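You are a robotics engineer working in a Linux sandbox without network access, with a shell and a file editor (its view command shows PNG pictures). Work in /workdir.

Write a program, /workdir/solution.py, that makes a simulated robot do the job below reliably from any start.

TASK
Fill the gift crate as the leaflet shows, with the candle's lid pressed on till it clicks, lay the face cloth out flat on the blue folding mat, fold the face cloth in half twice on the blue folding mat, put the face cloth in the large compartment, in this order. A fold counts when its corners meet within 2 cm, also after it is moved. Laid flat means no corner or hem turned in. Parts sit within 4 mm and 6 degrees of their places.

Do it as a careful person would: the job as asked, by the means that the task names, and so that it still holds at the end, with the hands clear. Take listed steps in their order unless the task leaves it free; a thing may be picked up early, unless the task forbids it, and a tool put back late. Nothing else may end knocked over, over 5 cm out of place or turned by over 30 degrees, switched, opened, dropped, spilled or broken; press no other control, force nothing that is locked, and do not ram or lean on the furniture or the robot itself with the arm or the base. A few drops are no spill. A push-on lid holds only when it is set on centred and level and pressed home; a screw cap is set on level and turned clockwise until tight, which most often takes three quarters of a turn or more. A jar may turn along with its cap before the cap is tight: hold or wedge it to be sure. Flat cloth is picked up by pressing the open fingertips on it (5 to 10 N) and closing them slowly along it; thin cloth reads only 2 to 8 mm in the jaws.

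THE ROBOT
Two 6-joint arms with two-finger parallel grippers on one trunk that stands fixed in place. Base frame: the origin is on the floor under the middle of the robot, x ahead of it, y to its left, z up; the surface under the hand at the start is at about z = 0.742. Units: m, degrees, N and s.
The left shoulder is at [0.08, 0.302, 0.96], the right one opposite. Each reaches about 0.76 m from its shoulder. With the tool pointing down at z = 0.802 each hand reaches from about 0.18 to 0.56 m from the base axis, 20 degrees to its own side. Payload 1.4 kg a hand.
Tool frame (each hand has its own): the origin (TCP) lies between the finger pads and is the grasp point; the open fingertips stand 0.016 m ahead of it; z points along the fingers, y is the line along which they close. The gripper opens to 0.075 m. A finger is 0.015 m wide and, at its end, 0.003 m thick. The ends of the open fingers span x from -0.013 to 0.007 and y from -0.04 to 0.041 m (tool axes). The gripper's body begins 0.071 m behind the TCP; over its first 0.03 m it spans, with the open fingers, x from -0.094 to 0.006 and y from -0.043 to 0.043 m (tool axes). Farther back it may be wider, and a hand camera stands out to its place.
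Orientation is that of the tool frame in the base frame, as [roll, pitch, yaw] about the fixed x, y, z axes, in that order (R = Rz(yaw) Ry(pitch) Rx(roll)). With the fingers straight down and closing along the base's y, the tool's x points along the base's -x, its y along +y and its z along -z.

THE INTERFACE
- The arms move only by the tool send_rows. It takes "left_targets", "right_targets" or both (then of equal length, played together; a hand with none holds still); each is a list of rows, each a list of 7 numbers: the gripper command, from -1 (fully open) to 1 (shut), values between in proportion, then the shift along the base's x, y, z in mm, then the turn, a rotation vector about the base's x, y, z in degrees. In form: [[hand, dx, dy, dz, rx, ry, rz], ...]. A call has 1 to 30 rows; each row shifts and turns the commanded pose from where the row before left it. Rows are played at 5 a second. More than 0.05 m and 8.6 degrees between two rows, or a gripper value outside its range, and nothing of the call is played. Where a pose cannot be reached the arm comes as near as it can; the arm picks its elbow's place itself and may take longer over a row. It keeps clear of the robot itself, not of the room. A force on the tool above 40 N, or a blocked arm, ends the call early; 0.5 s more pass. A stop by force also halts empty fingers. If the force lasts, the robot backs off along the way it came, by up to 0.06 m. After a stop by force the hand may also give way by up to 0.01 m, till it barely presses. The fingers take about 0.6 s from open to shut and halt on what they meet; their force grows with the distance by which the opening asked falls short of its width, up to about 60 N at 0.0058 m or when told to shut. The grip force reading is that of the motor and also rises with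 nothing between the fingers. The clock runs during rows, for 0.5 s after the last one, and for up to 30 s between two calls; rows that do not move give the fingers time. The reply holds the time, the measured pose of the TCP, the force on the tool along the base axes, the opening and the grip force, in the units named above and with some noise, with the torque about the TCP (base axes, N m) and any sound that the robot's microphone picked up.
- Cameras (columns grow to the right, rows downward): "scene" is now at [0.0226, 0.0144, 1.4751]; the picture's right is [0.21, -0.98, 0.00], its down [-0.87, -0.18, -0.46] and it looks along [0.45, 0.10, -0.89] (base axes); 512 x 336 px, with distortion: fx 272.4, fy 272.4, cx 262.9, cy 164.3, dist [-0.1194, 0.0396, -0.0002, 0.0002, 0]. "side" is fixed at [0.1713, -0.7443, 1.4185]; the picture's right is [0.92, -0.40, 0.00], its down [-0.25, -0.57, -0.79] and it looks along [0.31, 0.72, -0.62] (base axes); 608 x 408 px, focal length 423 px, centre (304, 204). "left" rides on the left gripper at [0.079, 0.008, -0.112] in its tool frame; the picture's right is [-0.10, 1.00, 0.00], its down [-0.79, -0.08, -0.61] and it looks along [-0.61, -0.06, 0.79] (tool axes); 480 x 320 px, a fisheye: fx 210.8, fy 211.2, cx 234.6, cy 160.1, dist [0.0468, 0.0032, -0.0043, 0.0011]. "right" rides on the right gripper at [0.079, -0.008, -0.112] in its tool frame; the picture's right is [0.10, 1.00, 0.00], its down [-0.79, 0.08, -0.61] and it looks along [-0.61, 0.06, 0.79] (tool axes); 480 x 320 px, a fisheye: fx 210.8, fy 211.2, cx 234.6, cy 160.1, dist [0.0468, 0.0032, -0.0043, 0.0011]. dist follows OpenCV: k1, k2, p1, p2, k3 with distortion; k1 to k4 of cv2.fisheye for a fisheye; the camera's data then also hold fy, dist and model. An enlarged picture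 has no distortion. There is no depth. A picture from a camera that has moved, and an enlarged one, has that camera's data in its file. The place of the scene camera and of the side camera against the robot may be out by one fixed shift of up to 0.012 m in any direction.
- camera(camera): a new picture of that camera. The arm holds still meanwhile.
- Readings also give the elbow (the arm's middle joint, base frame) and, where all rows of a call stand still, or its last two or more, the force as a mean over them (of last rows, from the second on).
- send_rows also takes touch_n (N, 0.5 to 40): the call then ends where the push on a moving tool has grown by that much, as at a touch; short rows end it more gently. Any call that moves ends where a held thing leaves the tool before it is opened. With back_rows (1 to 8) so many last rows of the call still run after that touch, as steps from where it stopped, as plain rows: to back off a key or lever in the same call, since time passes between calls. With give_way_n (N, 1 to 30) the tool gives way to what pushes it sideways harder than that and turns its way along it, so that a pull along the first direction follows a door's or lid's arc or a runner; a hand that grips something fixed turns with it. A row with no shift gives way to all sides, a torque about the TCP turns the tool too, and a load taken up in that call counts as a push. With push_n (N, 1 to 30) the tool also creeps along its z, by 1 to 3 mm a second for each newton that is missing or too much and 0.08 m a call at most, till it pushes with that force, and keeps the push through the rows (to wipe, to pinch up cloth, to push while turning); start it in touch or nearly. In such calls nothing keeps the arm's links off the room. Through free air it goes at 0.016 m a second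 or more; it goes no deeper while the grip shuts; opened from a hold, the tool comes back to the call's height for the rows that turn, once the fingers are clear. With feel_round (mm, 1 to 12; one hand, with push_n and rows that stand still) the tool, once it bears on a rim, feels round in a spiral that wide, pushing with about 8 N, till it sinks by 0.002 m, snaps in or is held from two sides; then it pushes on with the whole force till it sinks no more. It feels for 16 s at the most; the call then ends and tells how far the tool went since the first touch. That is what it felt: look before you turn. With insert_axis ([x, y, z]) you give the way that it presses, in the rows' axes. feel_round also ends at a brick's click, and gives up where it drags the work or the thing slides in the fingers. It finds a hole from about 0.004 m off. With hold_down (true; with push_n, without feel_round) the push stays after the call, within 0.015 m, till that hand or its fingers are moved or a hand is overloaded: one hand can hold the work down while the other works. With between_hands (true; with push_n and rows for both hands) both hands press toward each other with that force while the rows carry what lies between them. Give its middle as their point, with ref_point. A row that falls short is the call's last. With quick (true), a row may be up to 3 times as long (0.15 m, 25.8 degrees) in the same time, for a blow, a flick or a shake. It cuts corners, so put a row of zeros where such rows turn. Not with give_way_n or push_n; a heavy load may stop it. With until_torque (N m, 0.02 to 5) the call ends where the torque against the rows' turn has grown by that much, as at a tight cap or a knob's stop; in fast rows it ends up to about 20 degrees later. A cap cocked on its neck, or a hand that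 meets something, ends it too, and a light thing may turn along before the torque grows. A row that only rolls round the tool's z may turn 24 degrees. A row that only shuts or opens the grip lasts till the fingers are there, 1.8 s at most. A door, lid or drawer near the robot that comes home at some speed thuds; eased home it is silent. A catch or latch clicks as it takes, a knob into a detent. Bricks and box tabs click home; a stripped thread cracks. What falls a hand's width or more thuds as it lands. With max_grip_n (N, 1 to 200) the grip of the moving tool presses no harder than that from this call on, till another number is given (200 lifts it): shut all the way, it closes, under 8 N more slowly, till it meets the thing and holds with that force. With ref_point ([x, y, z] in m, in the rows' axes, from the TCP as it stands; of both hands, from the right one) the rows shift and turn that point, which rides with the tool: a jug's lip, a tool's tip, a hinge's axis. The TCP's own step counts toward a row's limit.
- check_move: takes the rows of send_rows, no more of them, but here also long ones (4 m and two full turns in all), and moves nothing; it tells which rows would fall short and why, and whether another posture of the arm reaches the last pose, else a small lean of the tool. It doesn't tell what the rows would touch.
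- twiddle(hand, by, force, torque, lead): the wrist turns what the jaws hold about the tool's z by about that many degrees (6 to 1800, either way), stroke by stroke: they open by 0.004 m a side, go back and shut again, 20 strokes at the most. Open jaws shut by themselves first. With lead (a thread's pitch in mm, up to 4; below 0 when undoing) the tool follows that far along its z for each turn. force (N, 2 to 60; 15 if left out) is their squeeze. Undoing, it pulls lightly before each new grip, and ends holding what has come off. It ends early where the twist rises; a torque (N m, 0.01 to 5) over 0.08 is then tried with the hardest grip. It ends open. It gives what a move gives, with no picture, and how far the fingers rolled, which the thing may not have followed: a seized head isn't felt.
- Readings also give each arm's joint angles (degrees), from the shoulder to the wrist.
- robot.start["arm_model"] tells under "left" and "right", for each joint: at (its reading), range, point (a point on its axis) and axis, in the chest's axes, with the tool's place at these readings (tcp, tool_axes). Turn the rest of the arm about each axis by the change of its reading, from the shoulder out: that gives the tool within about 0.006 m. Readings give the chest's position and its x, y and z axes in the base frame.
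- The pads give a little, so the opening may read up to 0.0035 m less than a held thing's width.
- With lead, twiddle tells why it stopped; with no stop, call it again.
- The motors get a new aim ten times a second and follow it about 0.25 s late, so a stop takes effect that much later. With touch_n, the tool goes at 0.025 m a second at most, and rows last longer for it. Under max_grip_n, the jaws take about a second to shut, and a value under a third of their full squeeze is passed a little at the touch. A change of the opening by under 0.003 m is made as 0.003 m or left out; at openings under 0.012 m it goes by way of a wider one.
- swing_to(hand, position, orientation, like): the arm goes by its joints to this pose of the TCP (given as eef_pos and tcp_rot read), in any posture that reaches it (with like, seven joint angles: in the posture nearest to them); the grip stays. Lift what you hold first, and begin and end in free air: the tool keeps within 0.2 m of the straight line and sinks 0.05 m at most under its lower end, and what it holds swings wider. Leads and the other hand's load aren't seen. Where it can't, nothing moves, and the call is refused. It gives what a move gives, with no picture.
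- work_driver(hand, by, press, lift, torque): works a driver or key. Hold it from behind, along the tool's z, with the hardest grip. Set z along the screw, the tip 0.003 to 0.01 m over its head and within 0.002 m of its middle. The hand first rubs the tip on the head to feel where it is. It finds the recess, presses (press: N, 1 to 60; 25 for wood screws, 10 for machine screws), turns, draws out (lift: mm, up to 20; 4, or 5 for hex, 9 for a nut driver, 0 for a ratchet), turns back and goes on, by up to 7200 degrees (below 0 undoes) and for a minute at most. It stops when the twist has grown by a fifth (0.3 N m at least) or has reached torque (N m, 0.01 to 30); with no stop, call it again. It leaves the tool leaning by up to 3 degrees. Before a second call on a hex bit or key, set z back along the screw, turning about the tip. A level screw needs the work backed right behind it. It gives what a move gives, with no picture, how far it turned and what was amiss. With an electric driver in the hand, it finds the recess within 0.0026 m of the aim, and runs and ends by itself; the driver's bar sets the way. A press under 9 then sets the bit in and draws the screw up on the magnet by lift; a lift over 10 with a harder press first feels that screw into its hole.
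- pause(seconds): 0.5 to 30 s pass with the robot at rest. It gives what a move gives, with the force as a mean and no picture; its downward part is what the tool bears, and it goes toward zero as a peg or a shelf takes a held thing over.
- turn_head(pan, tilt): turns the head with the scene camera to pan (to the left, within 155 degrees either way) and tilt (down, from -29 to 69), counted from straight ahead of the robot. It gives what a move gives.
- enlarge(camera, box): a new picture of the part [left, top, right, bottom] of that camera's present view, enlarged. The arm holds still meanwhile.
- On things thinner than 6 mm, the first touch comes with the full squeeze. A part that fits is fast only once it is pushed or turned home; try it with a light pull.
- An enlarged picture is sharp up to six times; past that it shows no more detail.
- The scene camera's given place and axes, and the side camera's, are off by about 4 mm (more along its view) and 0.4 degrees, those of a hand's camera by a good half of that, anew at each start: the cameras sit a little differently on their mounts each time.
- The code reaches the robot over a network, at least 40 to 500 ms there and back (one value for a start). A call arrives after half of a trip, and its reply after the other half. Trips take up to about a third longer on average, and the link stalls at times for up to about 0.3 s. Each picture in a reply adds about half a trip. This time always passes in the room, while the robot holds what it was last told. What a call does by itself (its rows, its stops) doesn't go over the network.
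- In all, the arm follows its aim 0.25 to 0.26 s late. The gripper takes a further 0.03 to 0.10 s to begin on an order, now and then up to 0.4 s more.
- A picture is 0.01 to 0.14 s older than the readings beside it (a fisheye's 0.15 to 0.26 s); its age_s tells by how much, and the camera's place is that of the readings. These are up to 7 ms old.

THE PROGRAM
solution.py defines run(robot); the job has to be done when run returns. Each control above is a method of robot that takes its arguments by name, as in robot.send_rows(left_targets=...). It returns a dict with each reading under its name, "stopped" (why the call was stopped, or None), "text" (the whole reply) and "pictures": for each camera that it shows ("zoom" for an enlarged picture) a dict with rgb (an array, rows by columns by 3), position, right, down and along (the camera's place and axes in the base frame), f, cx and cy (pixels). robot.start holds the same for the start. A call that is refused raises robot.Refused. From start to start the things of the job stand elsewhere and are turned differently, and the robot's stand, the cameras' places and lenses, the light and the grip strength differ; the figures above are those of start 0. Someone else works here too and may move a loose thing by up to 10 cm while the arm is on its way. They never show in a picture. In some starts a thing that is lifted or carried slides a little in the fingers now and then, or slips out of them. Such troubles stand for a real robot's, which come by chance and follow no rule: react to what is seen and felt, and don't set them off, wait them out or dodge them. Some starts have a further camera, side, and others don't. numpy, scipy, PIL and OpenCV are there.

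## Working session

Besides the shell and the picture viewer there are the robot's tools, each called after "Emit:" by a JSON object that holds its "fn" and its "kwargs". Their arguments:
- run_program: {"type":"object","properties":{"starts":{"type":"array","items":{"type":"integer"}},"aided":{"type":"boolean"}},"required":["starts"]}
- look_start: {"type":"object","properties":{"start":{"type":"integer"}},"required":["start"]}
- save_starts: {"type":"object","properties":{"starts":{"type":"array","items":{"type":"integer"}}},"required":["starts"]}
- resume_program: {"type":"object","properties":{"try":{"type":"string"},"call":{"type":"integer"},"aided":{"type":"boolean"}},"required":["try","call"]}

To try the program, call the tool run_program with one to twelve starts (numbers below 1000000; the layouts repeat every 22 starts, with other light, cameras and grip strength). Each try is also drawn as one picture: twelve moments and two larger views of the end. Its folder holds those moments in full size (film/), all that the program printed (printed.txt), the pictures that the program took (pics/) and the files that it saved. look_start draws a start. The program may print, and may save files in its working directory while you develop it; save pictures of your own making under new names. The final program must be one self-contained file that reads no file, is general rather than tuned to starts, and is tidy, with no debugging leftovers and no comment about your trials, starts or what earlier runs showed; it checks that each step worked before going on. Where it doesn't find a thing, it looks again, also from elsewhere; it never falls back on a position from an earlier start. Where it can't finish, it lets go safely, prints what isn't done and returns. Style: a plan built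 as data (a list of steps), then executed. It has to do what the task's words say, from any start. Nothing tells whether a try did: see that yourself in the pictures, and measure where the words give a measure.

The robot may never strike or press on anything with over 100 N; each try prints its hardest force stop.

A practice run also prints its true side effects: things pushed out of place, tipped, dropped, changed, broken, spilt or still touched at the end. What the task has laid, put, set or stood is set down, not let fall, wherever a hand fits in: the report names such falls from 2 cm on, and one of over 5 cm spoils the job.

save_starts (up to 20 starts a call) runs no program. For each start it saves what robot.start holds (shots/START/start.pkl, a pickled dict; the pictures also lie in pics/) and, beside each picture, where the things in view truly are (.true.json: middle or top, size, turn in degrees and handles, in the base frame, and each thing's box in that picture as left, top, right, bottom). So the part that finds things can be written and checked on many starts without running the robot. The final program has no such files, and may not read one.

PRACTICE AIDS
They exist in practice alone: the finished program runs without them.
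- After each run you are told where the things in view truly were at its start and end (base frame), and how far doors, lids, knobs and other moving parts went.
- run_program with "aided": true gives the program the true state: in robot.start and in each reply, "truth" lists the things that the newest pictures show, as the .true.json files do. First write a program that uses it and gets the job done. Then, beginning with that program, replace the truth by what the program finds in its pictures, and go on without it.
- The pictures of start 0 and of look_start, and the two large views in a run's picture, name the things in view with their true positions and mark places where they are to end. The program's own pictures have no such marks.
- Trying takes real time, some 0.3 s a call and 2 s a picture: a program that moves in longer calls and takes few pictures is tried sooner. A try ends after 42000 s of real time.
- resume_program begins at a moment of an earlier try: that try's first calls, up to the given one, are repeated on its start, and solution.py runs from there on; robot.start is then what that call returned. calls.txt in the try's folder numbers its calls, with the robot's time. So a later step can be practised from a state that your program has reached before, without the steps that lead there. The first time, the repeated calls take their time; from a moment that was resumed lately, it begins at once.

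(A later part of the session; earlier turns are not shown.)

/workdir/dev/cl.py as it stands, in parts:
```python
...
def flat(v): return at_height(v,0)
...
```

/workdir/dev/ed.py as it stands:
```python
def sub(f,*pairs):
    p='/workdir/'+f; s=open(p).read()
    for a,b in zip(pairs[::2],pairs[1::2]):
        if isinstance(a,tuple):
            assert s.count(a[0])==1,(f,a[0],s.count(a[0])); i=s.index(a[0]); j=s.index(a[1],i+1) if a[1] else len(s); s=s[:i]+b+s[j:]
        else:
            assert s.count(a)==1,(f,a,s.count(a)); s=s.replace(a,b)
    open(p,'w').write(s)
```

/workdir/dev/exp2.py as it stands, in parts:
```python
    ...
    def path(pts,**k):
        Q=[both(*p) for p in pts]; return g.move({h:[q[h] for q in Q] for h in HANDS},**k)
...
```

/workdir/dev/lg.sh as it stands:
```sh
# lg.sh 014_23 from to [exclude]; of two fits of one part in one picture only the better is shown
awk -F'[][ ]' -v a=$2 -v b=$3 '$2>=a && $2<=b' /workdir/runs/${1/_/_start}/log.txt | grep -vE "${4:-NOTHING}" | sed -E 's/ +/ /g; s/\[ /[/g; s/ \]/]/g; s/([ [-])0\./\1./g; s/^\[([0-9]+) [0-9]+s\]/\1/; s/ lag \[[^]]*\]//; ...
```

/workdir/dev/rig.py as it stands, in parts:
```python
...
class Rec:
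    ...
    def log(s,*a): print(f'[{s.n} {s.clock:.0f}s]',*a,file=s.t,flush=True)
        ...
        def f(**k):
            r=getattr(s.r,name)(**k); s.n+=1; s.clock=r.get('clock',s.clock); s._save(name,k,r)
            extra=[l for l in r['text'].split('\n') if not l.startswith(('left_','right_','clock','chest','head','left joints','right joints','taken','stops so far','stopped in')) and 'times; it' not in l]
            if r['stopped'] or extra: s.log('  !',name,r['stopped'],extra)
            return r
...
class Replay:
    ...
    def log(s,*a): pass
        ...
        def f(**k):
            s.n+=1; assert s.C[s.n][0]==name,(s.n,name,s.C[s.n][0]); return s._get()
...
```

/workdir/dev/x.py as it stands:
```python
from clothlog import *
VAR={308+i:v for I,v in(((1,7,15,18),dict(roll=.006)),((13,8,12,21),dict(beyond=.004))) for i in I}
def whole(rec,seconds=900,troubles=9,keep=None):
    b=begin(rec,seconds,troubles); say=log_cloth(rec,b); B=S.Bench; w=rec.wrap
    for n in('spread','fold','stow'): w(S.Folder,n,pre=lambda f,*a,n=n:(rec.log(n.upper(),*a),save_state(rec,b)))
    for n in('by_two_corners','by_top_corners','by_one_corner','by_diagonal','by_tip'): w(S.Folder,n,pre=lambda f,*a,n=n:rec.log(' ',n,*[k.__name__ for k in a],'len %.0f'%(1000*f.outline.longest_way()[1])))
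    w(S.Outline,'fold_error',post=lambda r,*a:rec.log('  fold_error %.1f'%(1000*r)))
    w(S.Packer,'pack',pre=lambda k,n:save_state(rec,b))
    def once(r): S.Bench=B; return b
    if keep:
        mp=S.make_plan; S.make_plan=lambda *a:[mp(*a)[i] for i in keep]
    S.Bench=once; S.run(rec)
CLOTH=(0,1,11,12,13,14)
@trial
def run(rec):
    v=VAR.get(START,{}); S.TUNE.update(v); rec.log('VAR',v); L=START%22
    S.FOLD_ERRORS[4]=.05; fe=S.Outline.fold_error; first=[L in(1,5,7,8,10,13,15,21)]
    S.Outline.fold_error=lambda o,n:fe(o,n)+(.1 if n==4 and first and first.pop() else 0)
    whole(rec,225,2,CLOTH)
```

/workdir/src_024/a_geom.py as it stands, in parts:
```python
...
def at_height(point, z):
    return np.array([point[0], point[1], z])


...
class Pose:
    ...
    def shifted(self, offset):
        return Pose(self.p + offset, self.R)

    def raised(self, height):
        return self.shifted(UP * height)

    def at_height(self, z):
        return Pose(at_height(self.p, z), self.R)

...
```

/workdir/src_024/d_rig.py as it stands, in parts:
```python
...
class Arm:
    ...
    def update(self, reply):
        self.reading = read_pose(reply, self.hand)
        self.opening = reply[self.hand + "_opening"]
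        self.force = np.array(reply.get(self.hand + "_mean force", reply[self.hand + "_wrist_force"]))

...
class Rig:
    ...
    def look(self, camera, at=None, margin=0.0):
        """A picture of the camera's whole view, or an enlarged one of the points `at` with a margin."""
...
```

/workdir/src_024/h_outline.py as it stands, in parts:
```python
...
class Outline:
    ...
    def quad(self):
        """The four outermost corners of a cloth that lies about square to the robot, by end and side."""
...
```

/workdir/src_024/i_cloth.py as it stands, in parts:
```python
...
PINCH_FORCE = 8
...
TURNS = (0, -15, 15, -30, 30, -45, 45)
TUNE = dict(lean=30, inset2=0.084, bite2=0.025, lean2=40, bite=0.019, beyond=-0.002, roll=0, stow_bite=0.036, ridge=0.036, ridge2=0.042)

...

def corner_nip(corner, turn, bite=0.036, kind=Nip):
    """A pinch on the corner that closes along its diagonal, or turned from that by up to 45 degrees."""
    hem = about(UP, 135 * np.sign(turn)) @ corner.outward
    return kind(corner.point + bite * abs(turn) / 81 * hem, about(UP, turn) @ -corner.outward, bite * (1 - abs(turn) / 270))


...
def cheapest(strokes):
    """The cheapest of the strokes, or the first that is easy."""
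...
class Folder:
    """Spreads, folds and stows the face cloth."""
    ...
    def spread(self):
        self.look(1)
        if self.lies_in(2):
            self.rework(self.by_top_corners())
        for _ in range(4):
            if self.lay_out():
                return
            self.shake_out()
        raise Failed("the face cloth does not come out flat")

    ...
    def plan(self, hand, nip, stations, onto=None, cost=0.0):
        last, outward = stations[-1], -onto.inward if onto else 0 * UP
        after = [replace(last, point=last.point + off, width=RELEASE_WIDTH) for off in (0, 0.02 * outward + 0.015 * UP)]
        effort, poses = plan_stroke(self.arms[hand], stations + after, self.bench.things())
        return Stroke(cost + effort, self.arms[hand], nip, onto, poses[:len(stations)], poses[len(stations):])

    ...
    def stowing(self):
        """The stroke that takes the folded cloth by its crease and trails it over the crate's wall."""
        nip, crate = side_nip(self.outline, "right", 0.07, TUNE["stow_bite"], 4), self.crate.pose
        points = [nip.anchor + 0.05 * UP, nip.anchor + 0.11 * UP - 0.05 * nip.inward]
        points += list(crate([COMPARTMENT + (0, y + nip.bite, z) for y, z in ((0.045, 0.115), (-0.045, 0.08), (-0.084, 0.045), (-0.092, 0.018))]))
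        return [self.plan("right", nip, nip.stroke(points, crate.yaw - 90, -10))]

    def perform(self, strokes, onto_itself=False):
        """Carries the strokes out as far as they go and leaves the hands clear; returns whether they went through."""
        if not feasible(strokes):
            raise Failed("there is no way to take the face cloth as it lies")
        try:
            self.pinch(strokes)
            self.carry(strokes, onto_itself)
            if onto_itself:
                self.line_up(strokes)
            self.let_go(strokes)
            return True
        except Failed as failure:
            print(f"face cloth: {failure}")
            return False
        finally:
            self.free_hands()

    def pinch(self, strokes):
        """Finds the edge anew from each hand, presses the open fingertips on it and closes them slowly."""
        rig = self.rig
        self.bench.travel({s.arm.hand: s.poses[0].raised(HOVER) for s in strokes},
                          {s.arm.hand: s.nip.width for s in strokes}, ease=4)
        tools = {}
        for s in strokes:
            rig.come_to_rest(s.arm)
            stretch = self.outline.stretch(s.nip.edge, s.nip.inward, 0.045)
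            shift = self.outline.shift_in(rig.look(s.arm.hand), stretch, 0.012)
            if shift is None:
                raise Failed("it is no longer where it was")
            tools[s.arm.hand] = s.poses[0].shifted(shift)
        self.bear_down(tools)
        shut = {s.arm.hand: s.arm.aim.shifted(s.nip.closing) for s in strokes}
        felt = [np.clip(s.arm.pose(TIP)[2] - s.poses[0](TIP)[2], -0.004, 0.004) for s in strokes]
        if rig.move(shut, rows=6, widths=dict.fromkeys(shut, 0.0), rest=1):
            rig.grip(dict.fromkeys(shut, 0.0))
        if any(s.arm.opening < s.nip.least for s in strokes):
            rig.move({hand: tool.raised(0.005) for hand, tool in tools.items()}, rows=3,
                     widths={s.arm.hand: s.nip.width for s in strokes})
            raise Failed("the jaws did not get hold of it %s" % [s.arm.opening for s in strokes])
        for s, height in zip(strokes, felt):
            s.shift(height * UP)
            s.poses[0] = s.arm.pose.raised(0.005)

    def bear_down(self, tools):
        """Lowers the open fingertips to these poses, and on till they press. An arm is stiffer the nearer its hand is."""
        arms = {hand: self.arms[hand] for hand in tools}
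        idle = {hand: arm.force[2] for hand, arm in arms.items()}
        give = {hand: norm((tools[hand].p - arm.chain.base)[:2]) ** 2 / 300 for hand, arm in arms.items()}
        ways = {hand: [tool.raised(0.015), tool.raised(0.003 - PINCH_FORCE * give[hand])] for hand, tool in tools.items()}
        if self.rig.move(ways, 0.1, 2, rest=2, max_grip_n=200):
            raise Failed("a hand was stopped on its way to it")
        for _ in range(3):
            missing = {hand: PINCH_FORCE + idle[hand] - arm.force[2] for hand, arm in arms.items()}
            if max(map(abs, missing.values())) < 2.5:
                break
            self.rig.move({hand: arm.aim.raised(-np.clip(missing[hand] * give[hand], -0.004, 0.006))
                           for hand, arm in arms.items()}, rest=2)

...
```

```bash
cd /workdir; cat src/h_outline.py; cat src/j_main.py
```

```text
# ---------------------------------------------------------------- seeing the cloth

CLOTH_SIDE = 0.276
CLOTH_THICKNESS = 0.004
ENDS = {"far": 1.0, "near": -1.0}


@dataclass
class Corner:
    """A corner of the cloth's outline, the way it points, and its flaw: under 1 where it is sharp and square."""
    point: np.ndarray
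    outward: np.ndarray
    flaw: float


class Outline:
    """The outline of the cloth, or of a piece of it, in one picture: a point every millimetre, counter-clockwise from above."""

    def __init__(self, view, z, piece=None):
        mask = largest_blob(cv2.GaussianBlur(np.float32(view.mask("cloth") if piece is None else piece), (0, 0), 1) > 0.5)
        if mask.sum() < 300:
            raise Failed("the face cloth is not to be seen")
        contour = max(cv2.findContours(np.uint8(mask), cv2.RETR_EXTERNAL, cv2.CHAIN_APPROX_NONE)[0], key=len)[:, 0]
        points = view.on_plane(ndimage.gaussian_filter1d(np.float64(contour), 1, 0, mode="wrap"), z)
        way = np.cumsum(norm(points - np.roll(points, 1, 0)))
        self.points = np.stack([np.interp(np.arange(0, way[-1], 0.001), way, x, period=way[-1]) for x in points.T], 1)
        self.openness = cv2.contourArea(np.float32(self.points[:, :2])) / CLOTH_SIDE ** 2
        self.middle = self.points.mean(0)
        self.normals = np.cross(unit(self.ahead(3) - self.ahead(-3)), UP)
        beside = view.project(self.points + 0.005 * self.normals)
        self.free = view.lookup(~view.fingers, beside)
        self.corners = self.find_corners()
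        self.view = view

    def top(self):
        """The outline of the top layer: the largest piece of the cloth that no edge crosses."""
        view = self.view
        cloth, shade = view.mask("cloth"), np.log(view.rgb.mean(2) + 0.01)
        millimetre = 0.001 * view.focal[0] / norm(self.middle - view.pose.p)
        across, down = (cv2.GaussianBlur(shade, (0, 0), x * millimetre, sigmaY=y * millimetre) for x, y in ((1, 4), (4, 1)))
        slope, size = millimetre * np.hypot(np.gradient(across, axis=1), np.gradient(down, axis=0)), int(5 * millimetre) | 1
        piece = grow(largest_blob(shrink(cloth & (slope < max(0.016, 3 * np.median(slope[cloth]))), size)), 2 * size - 1)
        return Outline(view, MAT_Z + CLOTH_THICKNESS / max(0.25, self.openness), piece)

    def ahead(self, millimetres):
        return np.roll(self.points, -millimetres, 0)

    def turning(self, near, far):
        """The angle by which the outline turns between its stretches so far before and behind each point."""
        before, after = self.ahead(-near) - self.ahead(-far), self.ahead(far) - self.ahead(near)
        return wrap(bearing(after.T) - bearing(before.T))

    def find_corners(self):
        tight, wide = self.turning(0, 6), self.turning(5, 20)
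        hidden = ndimage.uniform_filter1d(np.float64(~self.free), 41, mode="wrap")
        flaws = np.maximum(68 - tight, 0) / 15 + ((wide - 88) / 25) ** 2 + ((self.turning(20, 45) - 95) / 65) ** 2 + 5 * hidden
        outward = unit(unit(self.ahead(-5) - self.ahead(-25)) + unit(self.ahead(5) - self.ahead(25)))
        peaks = (tight == ndimage.maximum_filter1d(tight, 25, mode="wrap")) & (wide > 35)
        return [Corner(self.points[i], outward[i], flaws[i]) for i in np.flatnonzero(peaks)]

    def quad(self):
        """The four outermost corners of a cloth that lies about square to the robot, by end and side."""
        points = {(end, hand): self.points[np.argmax(self.points @ (x, y, 0))] for end, x in ENDS.items() for hand, y in SIDE.items()}
        quad = {}
        for (end, hand), point in points.items():
            sides = [unit(point - other) for key, other in points.items() if (key[0] == end) != (key[1] == hand)]
            flaw = min((corner.flaw for corner in self.corners if norm(corner.point - point) < 0.006), default=9)
            quad[end, hand] = Corner(point, unit(sum(sides)), flaw)
        return quad

    def measures(self, depth, width, tolerance):
        """Whether the outline is a rectangle of these shares of the cloth's side."""
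        far_left, far_right, near_left, near_right = (corner.point for corner in self.quad().values())
        sides = norm(np.array([far_left - near_left, far_right - near_right, far_left - far_right, near_left - near_right]))
        return (np.abs(sides - CLOTH_SIDE * np.repeat((depth, width), 2)).max() < tolerance
                and abs(self.openness - depth * width) < 0.06)

    def fold_error(self, layers):
        """How far apart the corners of a fold are, by where the top layer's lie and how far they are from its crease."""
        whole, top = ({key: corner.point for key, corner in outline.quad().items()} for outline in (self, self.top()))
        hems = [(("near", hand), ("far", hand)) for hand in HANDS] if layers == 2 else [(("near", "left"), ("near", "right"))]
        errors = [norm((top[key] - whole[key])[:2]) - 0.001 * layers for key in top]
        for free, creased in hems:
            hem = top[free] - top[creased]
            along = 0.8 * (2 * norm(hem) + 0.005 * layers - CLOTH_SIDE)
            errors.append(np.hypot(along, (top[free] - whole[free]) @ np.cross(unit(hem), UP)))
        return max(errors)

    def outermost(self, way):
        """The tip of the outline that lies farthest that way."""
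        return Corner(self.points[np.argmax(self.points @ way)], way, 0)

    def longest_way(self):
        """The direction, toward the left, in which the outline is longest, and that length."""
        return max(((way, np.ptp(self.points @ way)) for way in map(direction, range(0, 180, 5))), key=lambda pair: pair[1])

    def nearest(self, point):
        return self.points[np.argmin(norm(self.points - point))]

    def stretch(self, point, inward, depth):
        """The numbers of the outline's points round this one that lie no deeper inward than so much."""
        offsets = self.points - self.nearest(point)
        return np.flatnonzero(self.free & (norm(offsets) < 0.075) & (offsets @ inward < depth))[::3]

    def shift_in(self, view, stretch, reach):
        """How far off a stretch of the outline shows in another picture; None if it isn't within reach any more."""
        steps = np.arange(-reach, reach + 1e-6, 0.001)
        shifts = np.array([(x, y, 0) for x in steps for y in steps])
        evidence = (2.0 * view.mask("cloth") - 1) * ~view.fingers
        votes = np.concatenate([np.sign(depth) * view.lookup(evidence, view.project(
            shifts[:, None] + (self.points - depth * self.normals)[stretch])) for depth in (-0.005, -0.0015, 0.0015, 0.005)], 1)
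        scores = votes.sum(1) / (np.abs(votes).sum(1) + 0.3 * votes.shape[1]) - 4 * norm(shifts)
        return shifts[scores.argmax()] if scores.max() > 0.3 else None


# ---------------------------------------------------------------- the job

GIFTS = ("lip balm", "lotion", "shower gel", "candle", "bath salts")
SETBACKS = 4


@dataclass
class Step:
    """A step of the job. Its action checks its own result; if that fails, the job goes on so many steps back."""
    words: str
    action: callable
    back: int = 0


def make_plan(bench, packer, folder):
    return [
        Step("calibrate the cameras and arms on the folding mat", bench.calibrate),
        Step("find the crate and what goes in it", bench.survey),
        Step("slide the divider into its slots", partial(packer.pack, "divider")),
        Step("lay the cork insert behind the divider", partial(packer.pack, "insert")),
        Step("find the gifts again", bench.survey),
        *(Step(f"stand the {name} in its hole", partial(packer.pack, name)) for name in GIFTS),
        Step("press the lid on the candle till it clicks", partial(packer.pack, "lid")),
        Step("lay the face cloth out flat on the mat", folder.spread),
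        Step("fold the face cloth in half", partial(folder.fold, 1), back=1),
        Step("fold the face cloth in half again", partial(folder.fold, 2), back=2),
        Step("put the face cloth in the large compartment", folder.stow, back=3),
    ]


def run(robot):
    bench = Bench(robot)
    packer, folder = Packer(bench), Folder(bench)
    plan, done, setbacks = make_plan(bench, packer, folder), 0, 0
    while done < len(plan) and setbacks < SETBACKS:
        step = plan[done]
        try:
            step.action()
            done += 1
        except Failed as failure:
            print(f"Could not {step.words}: {failure}")
            done, setbacks = done - step.back, setbacks + 1
            try:
                packer.free_hands()
                bench.travel({})
            except Failed as failure:
                print(f"Could not clear the hands: {failure}")
    print("Not done: " + "; ".join(step.words for step in plan[done:]) if done < len(plan) else "All steps are done.")
```

```bash
cd /workdir/dev; python f2.py 021; grep -n -A8 "^def folding" ../src_021/i_cloth.py | cut -c1-200; grep -n "TUNE =" ../src_021/i_cloth.py; grep -n -A10 "def second_fold" ../src_021/i_cloth.py | cut -c1-200; cat job.py | head -70
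```

```text
227 l -103/-17/40 -97/44/17 o 4.8 | A pin -4,-8   car 2,1     end 7,9     sh [-3, -2] | car B-t -18,4,19    | t-A 21,-27,22   B-t -38,7   C-t -32,20 
228 l -101/-14/25 -95/44/17 o 6.5 | A pin -3,-7   car -2,-4   end 0,-1    sh [-4, -7] | car B-t -22,0,12    | t-A 29,-26,24   B-t -38,4   C-t -28,20 
230 l -102/-15/47 -96/44/25 o 3.5 | A pin 0,-6    car 0,-5    end 3,1     sh [0, -5] | car B-t -104,-75,-51 | t-A 65,-27,24   B-t -106,-95 C-t -53,46 
233 r -98/-15/17 -73/38/40 o 5.4 | A pin -3,-6   car -3,-6   end 0,7     sh [-9, 0] | car B-t -10,-4,7    | t-A 9,-37,16    B-t -11,5   C-t -24,21 
235 l -90/-14/17 -94/44/10 o 4.1 | A pin -3,-2   car -3,-1   end 0,3     sh [-2, -6] | car B-t -21,3,8     | t-A 27,-22,23   B-t -31,4   C-t -28,20 
236 r -102/-17/24 -79/23/32 o 3.8 | A pin -1,-4   car -1,-4   end 6,7     sh [18, 9] | car B-t -81,-158,-49 | t-A 73,-18,21   B-t -110,-132 C-t 1,20   
238 l -102/-14/25 -98/29/17 o 4.8 | A pin 0,-8    car 0,-8    end 0,-7    sh [-3, -9] | car B-t -59,-1,17   | t-A 61,-25,22   B-t -70,5   C-t -63,26 
241 l -102/-17/47 -96/29/25 o 3.6 | A pin -1,-5   car 3,3     end 7,12    sh [-1, -3] | car B-t -21,4,17    | t-A 22,-30,22   B-t -52,5   C-t -46,22 
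243 r -103/-17/24 -78/38/40 o 3.6 | A pin 1,-2    car 1,-2    end 4,6     sh [-1, 5] | car B-t -65,10,-12  | t-A 65,-25,22   B-t -70,-1  C-t -80,4  
252 l -101/-14/40 -96/29/25 o 4.6 | A pin -4,-7   car 5,10    end 10,18   sh [-1, 1] | car B-t -19,2,15    | t-A 16,-38,22   B-t -35,12  C-t -28,23 
58:def folding(nip, onto, lean):
59-    """Stations that carry the pinched edge over in an arc and lay it on the one opposite."""
60-    arc = ((0.05, 0.03), (0.22, 0.08), (0.5, 0.105), (0.72, 0.085), (0.86, 0.05), (1, 2 * nip.thickness + 0.006))
61-    points = [nip.anchor + share * (onto.anchor - nip.anchor) + height * UP for share, height in arc]
62-    return nip.stroke(points, bearing(onto.inward), lean, 21)
63-
64-
65-@dataclass
66-class Stroke:
9:TUNE = dict(lean=30, inset2=0.084, bite2=0.024, lean2=45, bite=0.02)
247:    def second_fold(self):
248-        """The stroke that lays the right end on the left one, which leaves the crease toward the crate."""
249-        onto, nip = (self.side_nip(hand, TUNE["inset2"], TUNE["bite2"], 2) for hand in HANDS)
250-        strokes = (self.plan(hand, nip, folding(nip, onto, TUNE["lean2"]), onto, 3 * (hand == "right")) for hand in HANDS)
251-        return [cheapest(strokes)]
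252-
253-    def stowing(self):
254-        """The stroke that takes the folded cloth by its crease and trails it over the crate's wall."""
255-        nip, crate = self.side_nip("right", 0.07, 0.036, 4), self.crate.pose
256-        points = [nip.anchor + 0.05 * UP, nip.anchor + 0.11 * UP - 0.05 * nip.inward]
257-        points += list(crate([COMPARTMENT + (0, y, z) for y, z in ((0.085, 0.115), (0, 0.08), (-0.037, 0.045), (-0.045, 0.018))]))
from instr import *
S=load(); globals().update({k:v for k,v in S.__dict__.items() if not k.startswith('__')})
START=int(os.getcwd().split('start')[-1]) if 'start' in os.getcwd() else 0
class Quit(BaseException): pass
def save_state(rec,b,extra=None):
    r=b.rig.robot; b.rig.robot=None
    pickle.dump((b,extra,rec.truth,rec.n),open('state_%d.pkl'%rec.n,'wb')); b.rig.robot=r; rec.log('CHECKPOINT',rec.n)
def begin(rec,seconds=1e9,troubles=99):
    ctx={}; w=instrument(S,rec,ctx); t0=rec.clock; n=[0]
    def pr(*a):
        rec.log('PRINT',*a); n[0]+=1
        if n[0]>troubles: raise Quit
    S.print=pr
    def guard(*a,**k):
        if rec.clock-t0>seconds: raise Quit
    w(S.Rig,'call',pre=guard)
    if rec.start['clock']>1:
        b,extra=restore(rec); del b.robot; b.rig.robot=rec
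    else: b=S.Bench(rec)
    ctx['bench']=b; rec.wrap=w; return b
def trial(fn):
    def f(rec):
        try: fn(rec)
        except Quit: rec.log('QUIT')
    return guarded(f)
ORDER=('divider','insert','lip balm','lotion','shower gel','candle','bath salts','lid')
```

```bash
cd /workdir
cat dev/mockc.py; python - <<'E'
import sys; sys.path.insert(0,'dev')
from ed import sub
sub('src/i_cloth.py',
'beyond=-0.002, roll=0, stow_bite=0.036,','beyond=-0.019, roll=0, stow_bite=0.046,',
'''def corner_nip(corner, turn, bite=0.036, kind=Nip):''','''def corner_nip(corner, turn, bite=0.036, kind=Nip, layers=1):''',
'bite * (1 - abs(turn) / 270))','bite * (1 - abs(turn) / 270), layers)',
('    def stowing(self):','    def perform('),'''    def stowing(self):
        """The stroke that holds the four corners together, hangs the cloth into the large compartment and draws it flat."""
        crate, corner = self.crate.pose, self.outline.quad()["near", "left"]
        lay = list(crate([COMPARTMENT + (-out, out, z) for out, z in ((-0.06, 0.2), (-0.055, 0.16), (-0.025, 0.105), (0.015, 0.058), (0.037, 0.036), (0.041, 0.022))]))

        def stroke(hand, turn):
            nip = corner_nip(corner, turn, TUNE["stow_bite"], layers=4)
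            lift = [nip.anchor + 0.05 * UP, nip.anchor + 0.2 * UP + 0.08 * nip.inward, at_height(nip.anchor + lay[0], 0) / 2 + (MAT_Z + 0.235) * UP]
            return self.plan(hand, nip, nip.stroke(lift + lay, crate.yaw + 135 + turn, 0, 25), cost=abs(turn) / 10)

        return [cheapest(stroke(hand, turn) for turn in TURNS[:5] for hand in HANDS)]

''',
'''        ways = {hand: [tool.raised(0.015), tool.raised(0.003 - PINCH_FORCE * give[hand])] for hand, tool in tools.items()}
''','''        ways = {hand: [tool.raised(0.015), tool.raised(0.003 + 0.018 * abs(tool.R[2, 1]) - PINCH_FORCE * give[hand])]
                for hand, tool in tools.items()}
''',
'''        for _ in range(3):
            missing''','''        for _ in range(4):
            missing''')
E
grep -n "COMPARTMENT =" src/*.py
```

```text
"""reach check of the cloth strokes for all layouts"""
from mock import *
def poly(S,P):
    o=S.Outline.__new__(S.Outline); P=np.array([S.at_height(p,.744) for p in P])
    o.points=np.concatenate([np.linspace(a,b,int(S.norm(b-a)*1000),endpoint=False) for a,b in zip(P,np.roll(P,-1,0))]); o.free=np.ones(len(o.points),bool); o.corners=o.find_corners(); o.middle=o.points.mean(0); return o
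def desc(S,s):
    def att(T):
        y=T.R[:,1]*np.sign(s.poses[0].R[:,1]@-s.nip.inward); return '%d/%d/%d'%(S.bearing(y),np.degrees(np.arcsin(y[2])),np.degrees(np.arctan2(-T.R[2,0],-T.R[2,2])))
    return '%s %.1f %s>%s'%(s.arm.hand[0],s.cost,att(s.poses[0]),att(s.poses[-1])) if s.cost<np.inf else s.arm.hand[0]+' NO@%d'%(len(s.poses+s.after)-1)
def dryc(i,shift):
    S=load(); T=layout(i); m=Mock(S,i,0); b=S.Bench(m)
    for a in b.arms.values(): a.errors[9]=shift/1000; a.errors[3]=np.radians(shift/4.4)
    b.mat=mat=S.level(T['blue folding mat']['top']); b.parts['crate'].pose=S.level(mat([-.04*(i==13),-.295,-.002]))
    k=S.Packer(b)
    for n in('divider','insert','lip balm','lotion','shower gel','candle','bath salts','lid'): b.parts[n].pose=k.goal(b.parts[n])
    b.fixtures['leaflet'].pose=S.level(b.mat([.26,0,0]))@S.Pose(R=S.about(S.EY,15))
    f=S.Folder(b); c=np.array(T['face cloth']['own_corners']); c[:,2]=.744; e=S.bearing(c[3]-c[2]); t=time.process_time()
    f.outline=types.SimpleNamespace(middle=np.array(T['face cloth']['centre']),openness=.3,corners=[S.Corner(c[2],S.direction(e+178),0),S.Corner(c[3],S.direction(e-40),0)])
    out=[f.by_two_corners(),f.by_one_corner(S.Nip)]
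    r=lambda x0,x1,y0,y1:poly(S,mat([(x0,y0,0),(x1,y0,0),(x1,y1,0),(x0,y1,0)]))
    e=.15*max(0,mat.p[0]-.44); f.outline=r(-.135-e,.141-e,-.138,.138); f.outline.openness=.8; out+=[f.by_two_corners(),f.first_fold()]
    f.outline=r(-.144,-.005,-.139,.139); out.append(f.second_fold())
    f.outline=r(-.144,-.005,0,.139); out.append(f.stowing())
    if os.environ.get('REC'):
        out=out[-1:]; S.Outline.top=lambda o:o
        def lay(o,z): o.points[:,2]=z; o.corners=o.find_corners(); f.outline=o
        lay(r(-.144,-.005,-.139,.139),.75); out.append(f.by_top_corners())
        lay(r(-.144,-.005,0,.139),.758); out+=[f.by_top_half(),f.by_one_corner(S.Ridge)]
        lay(r(-.105-.04*(i==13),.035-.04*(i==13),-.365,-.225),.761); out.append(f.by_one_corner(S.Ridge))
        print([(s.nip.edge-mat.p).round(2)[:2].tolist()+[round(float(s.poses[3].p[1]),2)] for o in out[-2:] for s in o])
        y=mat.p[1]/2-.126; f.outline=poly(S,[np.array(p)+(mat.p[0]-.38,0,0) for p in((.33,y,0),(.40,y+.26,0),(.33,y+.385,0),(.26,y+.26,0))]); out.append(f.by_diagonal())
        y=mat.p[1]+.05; lay(poly(S,[np.array(p)+(mat.p[0]-.38,0,0) for p in((.29,y-.195,0),(.485,y,0),(.29,y+.195,0))]),.75); out.append(f.by_tip())
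    print(i,mat.p[:2],' | '.join(', '.join(desc(S,s) for s in o or[])+(' g%d'%(1000*S.hand_gap(o)) if len(o)==2 and S.feasible(o) else '') for o in out),'%.0fs'%(time.process_time()-t))
if __name__=='__main__':
    for i in map(int,sys.argv[2:]) if sys.argv[2:] else range(22): dryc(i,float(sys.argv[1]))
src/c_parts.py:127:COMPARTMENT = np.array([-0.034, 0, 0])
```

```bash
cd /workdir/dev; sed -i "s/^    if os.environ.get('REC'):/    if os.environ.get('ST'): out=out[-2:]\n    if os.environ.get('REC'):/" mockc.py; (ST=1 python mockc.py -20 0 1 2 3 4 5 6 7 8 9 10 > /tmp/a.txt &  ST=1 python mockc.py -20 11 12 13 14 15 16 17 18 19 20 21 > /tmp/b.txt; wait); cat /tmp/a.txt /tmp/b.txt
```

```text
0 [0.38  0.065] l 1.2 -93/-14/10>-95/39/10 | l 5.4 165/-16/47>170/-8/25 12s
1 [ 0.48  -0.085] r 1.8 -99/-14/32>-80/29/32 | r 0.5 138/-14/25>130/-8/17 8s
2 [0.48  0.065] l 0.6 -99/-14/25>-95/39/17 | r 0.5 141/-14/32>132/0/17 11s
3 [0.43  0.115] l 0.5 -99/-14/17>-90/39/17 | r 0.7 144/-14/40>132/0/17 14s
4 [0.43  0.115] l 0.5 -99/-14/17>-90/39/17 | r 0.7 144/-14/40>132/0/17 14s
5 [ 0.38  -0.085] r 3.3 -93/-14/10>-95/19/10 | r 2.9 159/-15/-12>145/0/10 13s
6 [0.48  0.065] l 0.6 -99/-14/25>-95/39/17 | r 0.5 141/-14/32>132/0/17 11s
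7 [ 0.48  -0.035] l 1.2 -99/-14/47>-95/39/32 | r 0.5 138/-14/25>130/0/17 10s
8 [0.43  0.065] l 0.6 -99/-14/17>-95/39/17 | r 0.6 144/-14/25>132/0/17 13s
9 [0.48  0.015] l 0.8 -99/-14/32>-95/39/25 | r 0.5 138/-14/32>132/0/17 11s
10 [ 0.48  -0.035] l 1.2 -99/-14/47>-95/39/32 | r 0.5 138/-14/25>130/0/17 10s
11 [0.38  0.115] l 1.1 -93/-14/10>-95/39/10 | l 4.5 144/-15/-20>142/0/2 12s
12 [ 0.43  -0.035] l 1.1 -99/-14/40>-95/39/25 | r 0.5 144/-14/9>130/0/17 10s
13 [ 0.53  -0.085] r 1.8 -99/-14/32>-75/29/32 | r 0.6 135/-14/25>130/-8/17 7s
14 [ 0.43  -0.035] l 1.1 -99/-14/40>-95/39/25 | r 0.5 144/-14/9>130/0/17 10s
15 [0.43  0.065] l 0.6 -99/-14/17>-95/39/17 | r 0.6 144/-14/25>132/0/17 12s
16 [ 0.48  -0.085] r 1.8 -99/-14/32>-80/29/32 | r 0.5 138/-14/25>130/-8/17 8s
17 [0.43  0.115] l 0.5 -99/-14/17>-90/39/17 | r 0.7 144/-14/40>132/0/17 13s
18 [0.43  0.065] l 0.6 -99/-14/17>-95/39/17 | r 0.6 144/-14/25>132/0/17 12s
19 [ 0.48  -0.035] l 1.2 -99/-14/47>-95/39/32 | r 0.5 138/-14/25>130/0/17 11s
20 [0.43  0.115] l 0.5 -99/-14/17>-90/39/17 | r 0.7 144/-14/40>132/0/17 13s
21 [ 0.48  -0.035] l 1.2 -99/-14/47>-95/39/32 | r 0.5 138/-14/25>130/0/17 11s
```

```bash
cd /workdir/dev; python - <<'E'
from ed import sub
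sub('dev/x.py',('VAR=','def whole'),'VAR={}\n',('@trial',None),'''@trial
def run(rec):
    v=VAR.get(START,{}); S.TUNE.update(v); rec.log('VAR',v)
    st=S.Folder.stow
    def stow(f):
        f.look(4); f.perform(f.stowing()); f.look(4)
    S.Folder.stow=stow
    whole(rec,100,2,(14,))
''')
E
grep -n CHECKPOINT ../runs/024_start{324,326,308,320}/log.txt | awk -F: '{print $1,$3}' | tail -20; sed -n '/^def restore/,$p' rig.py
```

```text
../runs/024_start324/log.txt [23 33s] CHECKPOINT 23
../runs/024_start324/log.txt [49 81s] CHECKPOINT 49
../runs/024_start324/log.txt [75 126s] CHECKPOINT 75
../runs/024_start324/log.txt [96 163s] CHECKPOINT 96
../runs/024_start326/log.txt [23 34s] CHECKPOINT 23
../runs/024_start326/log.txt [49 86s] CHECKPOINT 49
../runs/024_start326/log.txt [75 136s] CHECKPOINT 75
../runs/024_start326/log.txt [96 176s] CHECKPOINT 96
../runs/024_start308/log.txt [23 27s] CHECKPOINT 23
../runs/024_start308/log.txt [64 89s] CHECKPOINT 64
../runs/024_start308/log.txt [90 130s] CHECKPOINT 90
../runs/024_start308/log.txt [109 160s] CHECKPOINT 109
../runs/024_start308/log.txt [126 188s] CHECKPOINT 126
../runs/024_start320/log.txt [23 28s] CHECKPOINT 23
../runs/024_start320/log.txt [47 68s] CHECKPOINT 47
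../runs/024_start320/log.txt [73 109s] CHECKPOINT 73
../runs/024_start320/log.txt [94 146s] CHECKPOINT 94
def restore(rec):
    """finds the checkpoint whose readings match robot.start"""
    best=None
    for f in glob.glob('/workdir/runs/*/state_*.pkl'):
        d=os.path.dirname(f); n=int(f.split('_')[-1][:-4])
        try: t=[float(l.split()[1]) for l in open(d+'/calls.txt') if l.split()[0]==str(n)][0]
        except Exception: continue
        if d.split('start')[-1]!=os.getcwd().split('start')[-1]: continue
        e=abs(t-rec.start['clock'])
        if best is None or e<best[0]: best=(e,f)
    g,extra,truth,n=pickle.load(open(best[1],'rb')); g.robot=rec; rec.n=n; rec.truth={**truth,**rec.truth}; rec.log('restored',best)
    return g,extra
```

Emit:
{"fn": "resume_program", "kwargs": {"try": "024_start324", "call": 96, "aided": true}}

```text
start 324: the program ran to its end; ended at 212 s after 23 calls; force stops 0; side effects: none; picture: runs/025_start324/film.png
truly, at the start (base frame, m): crate divider middle [0.441, -0.536, 0.771], turned 16.0 degrees; cork insert middle [0.72, -0.48, 0.753], turned 91.0 degrees; shower gel bottle middle [0.628, 0.219, 0.781], turned 54.0 degrees; lotion bottle middle [0.685, 0.044, 0.781], turned 51.0 degrees; lip balm stick middle [0.568, 0.139, 0.774], turned 83.0 degrees; bath salts jar middle [0.55, 0.219, 0.771], turned 166.0 degrees; travel candle middle [0.668, 0.104, 0.762], turned -144.0 degrees; candle lid middle [0.722, 0.223, 0.746], turned 1.0 degrees; face cloth middle [0.352, 0.164, 0.761], its own corners [[0.389, 0.231, 0.747], [0.3, 0.182, 0.743], [0.311, 0.024, 0.744], [0.451, 0.208, 0.744]], 33% lying open; blue folding mat top [0.48, -0.085, 0.742], turned -90.0 degrees; large compartment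 top [0.445, -0.38, 0.745], turned -90.0 degrees; gift crate middle [0.48, -0.38, 0.763], turned -90.0 degrees
truly, at the end (base frame, m): crate divider middle [0.441, -0.536, 0.771], turned 16.0 degrees; cork insert middle [0.72, -0.48, 0.753], turned 91.0 degrees; shower gel bottle middle [0.628, 0.219, 0.781], turned 54.0 degrees; lotion bottle middle [0.685, 0.044, 0.781], turned 51.0 degrees; lip balm stick middle [0.568, 0.139, 0.774], turned 83.0 degrees; bath salts jar middle [0.55, 0.219, 0.771], turned 166.0 degrees; travel candle middle [0.668, 0.104, 0.762], turned -144.0 degrees; candle lid middle [0.722, 0.223, 0.746], turned 1.0 degrees; face cloth middle [0.439, -0.396, 0.759], its own corners [[0.361, -0.381, 0.749], [0.372, -0.324, 0.76], [0.373, -0.313, 0.75], [0.386, -0.325, 0.749]], 28% lying open; blue folding mat top [0.48, -0.085, 0.742], turned -90.0 degrees; large compartment top [0.445, -0.38, 0.745], turned -90.0 degrees; divider holder middle [0.441, -0.536, 0.748], turned 16.0 degrees; gift crate middle [0.48, -0.38, 0.763], turned -90.0 degrees; yellow ribbon spool middle [0.386, 0.845, 0.77], turned -90.0 degrees; purple ribbon spool middle [0.438, 0.845, 0.77], turned -90.0 degrees
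```

```bash
cd /workdir/dev; bash lg.sh 025_324 96 130 'crate|quad'; python show.py 4 0.7 025_324:102-130
```

```text
96 restored (0.0, '/workdir/runs/024_start324/state_96.pkl')
96 STOW
96 CHECKPOINT 96
99 CLOTH look [[-141, 143, 3], [-139, 151, 21], [-145, 156, 14], [-137, 145, 8]] top 32 open .27
99 PERFORM r .5 [-108, 125] 139/-14/25 > [-74, -254, 19] 129/0/17
100 travel r [.35 .064 .834] m 44.4 o .0612
101 shift [2, 11]
107 pinched r o 6.4 F [ 3 3] tip [-116, 151, 14]
108 CLOTH pinched [[-140, 157, 3], [-122, 152, 42], [-121, 150, 25], [-122, 145, 16]] top 42 open .26
110 carried r o 6.2 F [-3  1] tip [-73, -256, 24]
111 CLOTH carried [[-120, -296, 7], [-70, -253, 56], [-73, -253, 40], [-78, -257, 31]] top 56 open .26
113 released r o 46.2 F [ -1 -1] tip [-73, -255, 74]
114 CLOTH released [[-119, -296, 7], [-108, -239, 18], [-107, -228, 8], [-94, -240, 7]] top 42 open .28
119 CLOTH look [[-119, -296, 7], [-108, -239, 18], [-107, -228, 8], [-94, -240, 7]] top 42 open .28
119 PRINT All steps are done.
119 END wall 369 cpu 2
6
```

View /workdir/view/a.png

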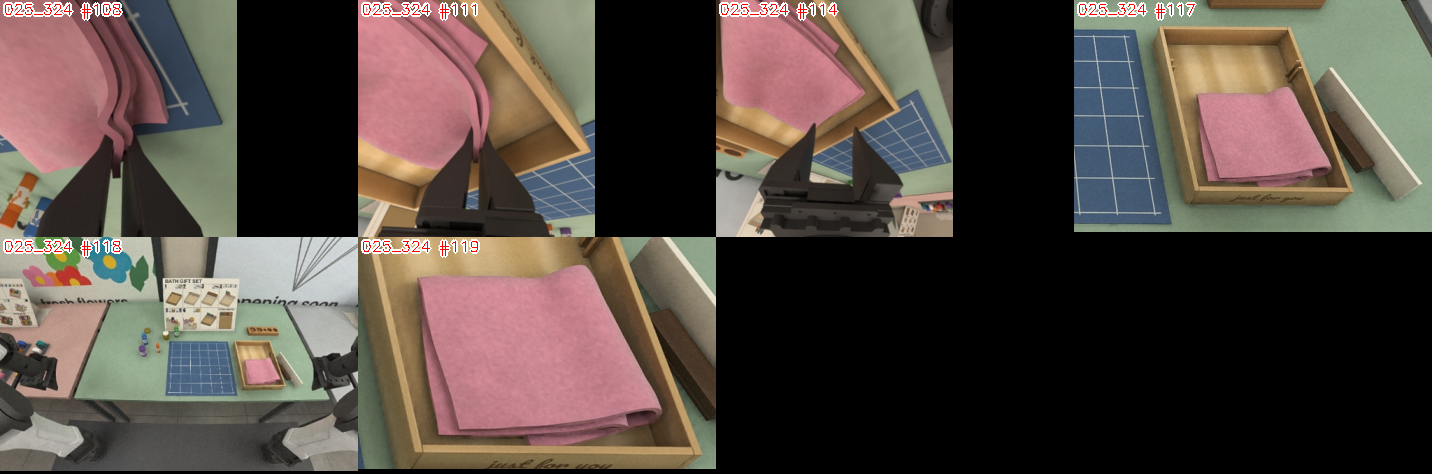

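```bash
cd /workdir/dev; python - <<'E'
from ed import sub
sub('src/i_cloth.py','tools[s.arm.hand] = s.poses[0].shifted(shift)','tools[s.arm.hand] = s.poses[0].shifted(shift * (s.nip.layers < 4))',
'rig.look(s.arm.hand), stretch, 0.012)','rig.look(s.arm.hand), stretch, 0.01 + 0.002 * s.nip.layers)',
'for turn in TURNS[:5] for hand in HANDS)]','for turn in TUNE["turns"] for hand in HANDS)]','stow_bite=0.046,','stow_bite=0.046, turns=(45,),')
sub('dev/x.py','VAR={}','VAR={324:dict(stow_bite=.05)}')
E
cat > last.sh <<'E'
# last.sh [pics]: cloth lines of the newest run
d=$(ls -dt /workdir/runs/*/ | head -1); n=$(basename $d); grep -E "CLOTH|tip|PERFORM|PRINT f|!|Error" $d/log.txt | sed -E 's/ +/ /g; s/^\[([0-9]+) [0-9]+s\]/\1/; s/, /,/g' | cut -c1-120
python - "$d" <<'P'
import sys,re,ast,numpy as np
for l in open(sys.argv[1]+'/log.txt'):
    if 'CLOTH look' in l:
        c=np.array(ast.literal_eval(re.search(r'\[\[.*\]\]',l).group())); print('rel',(c[1:]-c[0])[:,:2].tolist())
P
[ -n "$1" ] && python /workdir/dev/show.py 5 0.55 ${n/start/}:$1
E
```

```text
(no output)
```

Emit:
{"fn": "resume_program", "kwargs": {"try": "024_start324", "call": 96, "aided": true}}

```text
start 324: the program ran to its end; ended at 210 s after 21 calls; force stops 0; side effects: none; picture: runs/026_start324/film.png
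truly, at the start (base frame, m): crate divider middle [0.441, -0.536, 0.771], turned 16.0 degrees; cork insert middle [0.72, -0.48, 0.753], turned 91.0 degrees; shower gel bottle middle [0.628, 0.219, 0.781], turned 54.0 degrees; lotion bottle middle [0.685, 0.044, 0.781], turned 51.0 degrees; lip balm stick middle [0.568, 0.139, 0.774], turned 83.0 degrees; bath salts jar middle [0.55, 0.219, 0.771], turned 166.0 degrees; travel candle middle [0.668, 0.104, 0.762], turned -144.0 degrees; candle lid middle [0.722, 0.223, 0.746], turned 1.0 degrees; face cloth middle [0.352, 0.164, 0.761], its own corners [[0.389, 0.231, 0.747], [0.3, 0.182, 0.743], [0.311, 0.024, 0.744], [0.451, 0.208, 0.744]], 33% lying open; blue folding mat top [0.48, -0.085, 0.742], turned -90.0 degrees; large compartment top [0.445, -0.38, 0.745], turned -90.0 degrees; gift crate middle [0.48, -0.38, 0.763], turned -90.0 degrees
truly, at the end (base frame, m): crate divider middle [0.441, -0.536, 0.771], turned 16.0 degrees; cork insert middle [0.72, -0.48, 0.753], turned 91.0 degrees; shower gel bottle middle [0.628, 0.219, 0.781], turned 54.0 degrees; lotion bottle middle [0.685, 0.044, 0.781], turned 51.0 degrees; lip balm stick middle [0.568, 0.139, 0.774], turned 83.0 degrees; bath salts jar middle [0.55, 0.219, 0.771], turned 166.0 degrees; travel candle middle [0.668, 0.104, 0.762], turned -144.0 degrees; candle lid middle [0.722, 0.223, 0.746], turned 1.0 degrees; face cloth middle [0.436, -0.384, 0.762], its own corners [[0.388, -0.326, 0.749], [0.389, -0.302, 0.763], [0.387, -0.298, 0.752], [0.389, -0.312, 0.75]], 26% lying open; blue folding mat top [0.48, -0.085, 0.742], turned -90.0 degrees; large compartment top [0.445, -0.38, 0.745], turned -90.0 degrees; divider holder middle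 [0.441, -0.536, 0.748], turned 16.0 degrees; gift crate middle [0.48, -0.38, 0.763], turned -90.0 degrees; yellow ribbon spool middle [0.386, 0.845, 0.77], turned -90.0 degrees; purple ribbon spool middle [0.438, 0.845, 0.77], turned -90.0 degrees
```

```bash
cd /workdir/dev; bash last.sh 102-130
```

```text
99 CLOTH look [[-141,143,3],[-139,151,21],[-145,156,14],[-137,145,8]] top 32 open 0.27
99 PERFORM r 5.7 [-99,130] -178/-16/17 > [-74,-254,19] 172/0/10
105 pinched r o 7.9 F [-3. -1. 9.] tip [-113,132,14]
106 CLOTH pinched [[-128,140,9],[-126,150,47],[-128,161,22],[-128,143,12]] top 49 open 0.25
108 carried r o 7.7 F [-1. 0. 1.] tip [-69,-256,24]
109 CLOTH carried [[-78,-241,17],[-67,-230,60],[-73,-220,35],[-78,-238,22]] top 61 open 0.22
111 released r o 46.0 F [-0. -0. -1.] tip [-74,-255,73]
112 CLOTH released [[-92,-241,7],[-91,-217,21],[-93,-213,10],[-91,-227,8]] top 43 open 0.26
117 CLOTH look [[-92,-241,7],[-91,-217,21],[-93,-213,10],[-91,-227,8]] top 43 open 0.26
rel [[2, 8], [-4, 13], [4, 2]]
rel [[1, 24], [-1, 28], [1, 14]]
6
```

View /workdir/view/a.png

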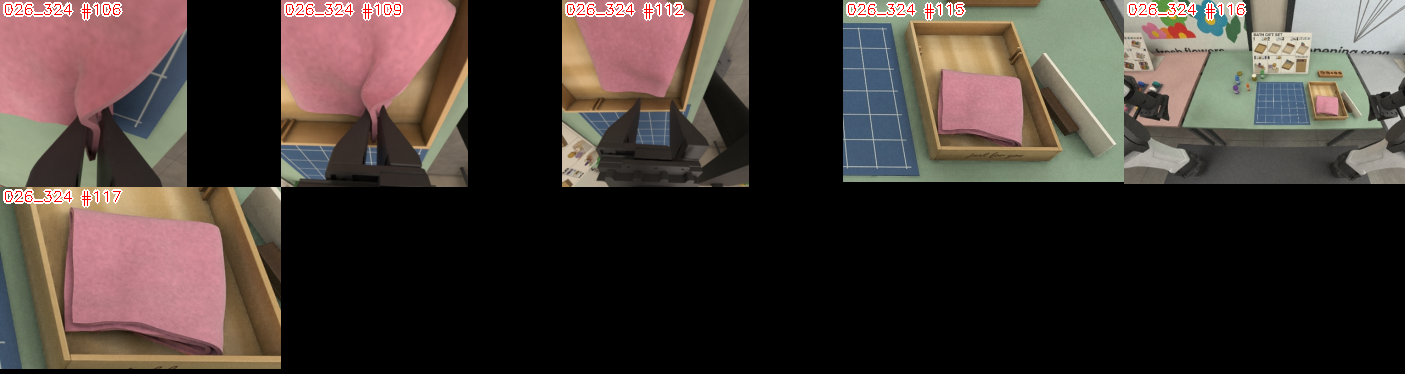

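```bash
cd /workdir/dev; sed -i 's/^VAR=.*/VAR={324:dict(stow_bite=.05,turns=(0,))}/' x.py
```

```text
(no output)
```

Emit:
{"fn": "resume_program", "kwargs": {"try": "024_start324", "call": 96, "aided": true}}

```text
start 324: the program ran to its end; ended at 211 s after 23 calls; force stops 0; side effects: none; picture: runs/027_start324/film.png
truly, at the start (base frame, m): crate divider middle [0.441, -0.536, 0.771], turned 16.0 degrees; cork insert middle [0.72, -0.48, 0.753], turned 91.0 degrees; shower gel bottle middle [0.628, 0.219, 0.781], turned 54.0 degrees; lotion bottle middle [0.685, 0.044, 0.781], turned 51.0 degrees; lip balm stick middle [0.568, 0.139, 0.774], turned 83.0 degrees; bath salts jar middle [0.55, 0.219, 0.771], turned 166.0 degrees; travel candle middle [0.668, 0.104, 0.762], turned -144.0 degrees; candle lid middle [0.722, 0.223, 0.746], turned 1.0 degrees; face cloth middle [0.352, 0.164, 0.761], its own corners [[0.389, 0.231, 0.747], [0.3, 0.182, 0.743], [0.311, 0.024, 0.744], [0.451, 0.208, 0.744]], 33% lying open; blue folding mat top [0.48, -0.085, 0.742], turned -90.0 degrees; large compartment top [0.445, -0.38, 0.745], turned -90.0 degrees; gift crate middle [0.48, -0.38, 0.763], turned -90.0 degrees
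truly, at the end (base frame, m): crate divider middle [0.441, -0.536, 0.771], turned 16.0 degrees; cork insert middle [0.72, -0.48, 0.753], turned 91.0 degrees; shower gel bottle middle [0.628, 0.219, 0.781], turned 54.0 degrees; lotion bottle middle [0.685, 0.044, 0.781], turned 51.0 degrees; lip balm stick middle [0.568, 0.139, 0.774], turned 83.0 degrees; bath salts jar middle [0.55, 0.219, 0.771], turned 166.0 degrees; travel candle middle [0.668, 0.104, 0.762], turned -144.0 degrees; candle lid middle [0.722, 0.223, 0.746], turned 1.0 degrees; face cloth middle [0.437, -0.385, 0.759], its own corners [[0.385, -0.324, 0.749], [0.379, -0.313, 0.766], [0.38, -0.305, 0.755], [0.385, -0.315, 0.753]], 27% lying open; blue folding mat top [0.48, -0.085, 0.742], turned -90.0 degrees; large compartment top [0.445, -0.38, 0.745], turned -90.0 degrees; divider holder middle [0.441, -0.536, 0.748], turned 16.0 degrees; gift crate middle [0.48, -0.38, 0.763], turned -90.0 degrees; yellow ribbon spool middle [0.386, 0.845, 0.77], turned -90.0 degrees; purple ribbon spool middle [0.438, 0.845, 0.77], turned -90.0 degrees
```

```bash
cd /workdir/dev; bash last.sh; sed -i 's/^VAR=.*/VAR={324:dict(stow_bite=.05,turns=(-45,))}/' x.py
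```

```text
99 CLOTH look [[-141,143,3],[-139,151,21],[-145,156,14],[-137,145,8]] top 32 open 0.27
99 PERFORM r 0.5 [-105,123] 139/-14/25 > [-74,-254,19] 129/0/17
107 pinched r o 8.4 F [0. 3. 2.] tip [-117,136,15]
108 CLOTH pinched [[-123,130,11],[-125,140,52],[-121,139,27],[-121,135,16]] top 52 open 0.25
110 carried r o 7.7 F [-1. 0. 1.] tip [-72,-257,23]
111 CLOTH carried [[-80,-257,23],[-69,-253,65],[-70,-252,40],[-74,-254,29]] top 65 open 0.25
113 released r o 46.4 F [-0. 0. -2.] tip [-72,-254,73]
114 CLOTH released [[-95,-239,7],[-101,-228,24],[-100,-220,13],[-95,-230,11]] top 35 open 0.27
119 CLOTH look [[-95,-239,7],[-101,-228,24],[-100,-220,13],[-95,-230,11]] top 35 open 0.27
rel [[2, 8], [-4, 13], [4, 2]]
rel [[-6, 11], [-5, 19], [0, 9]]
```

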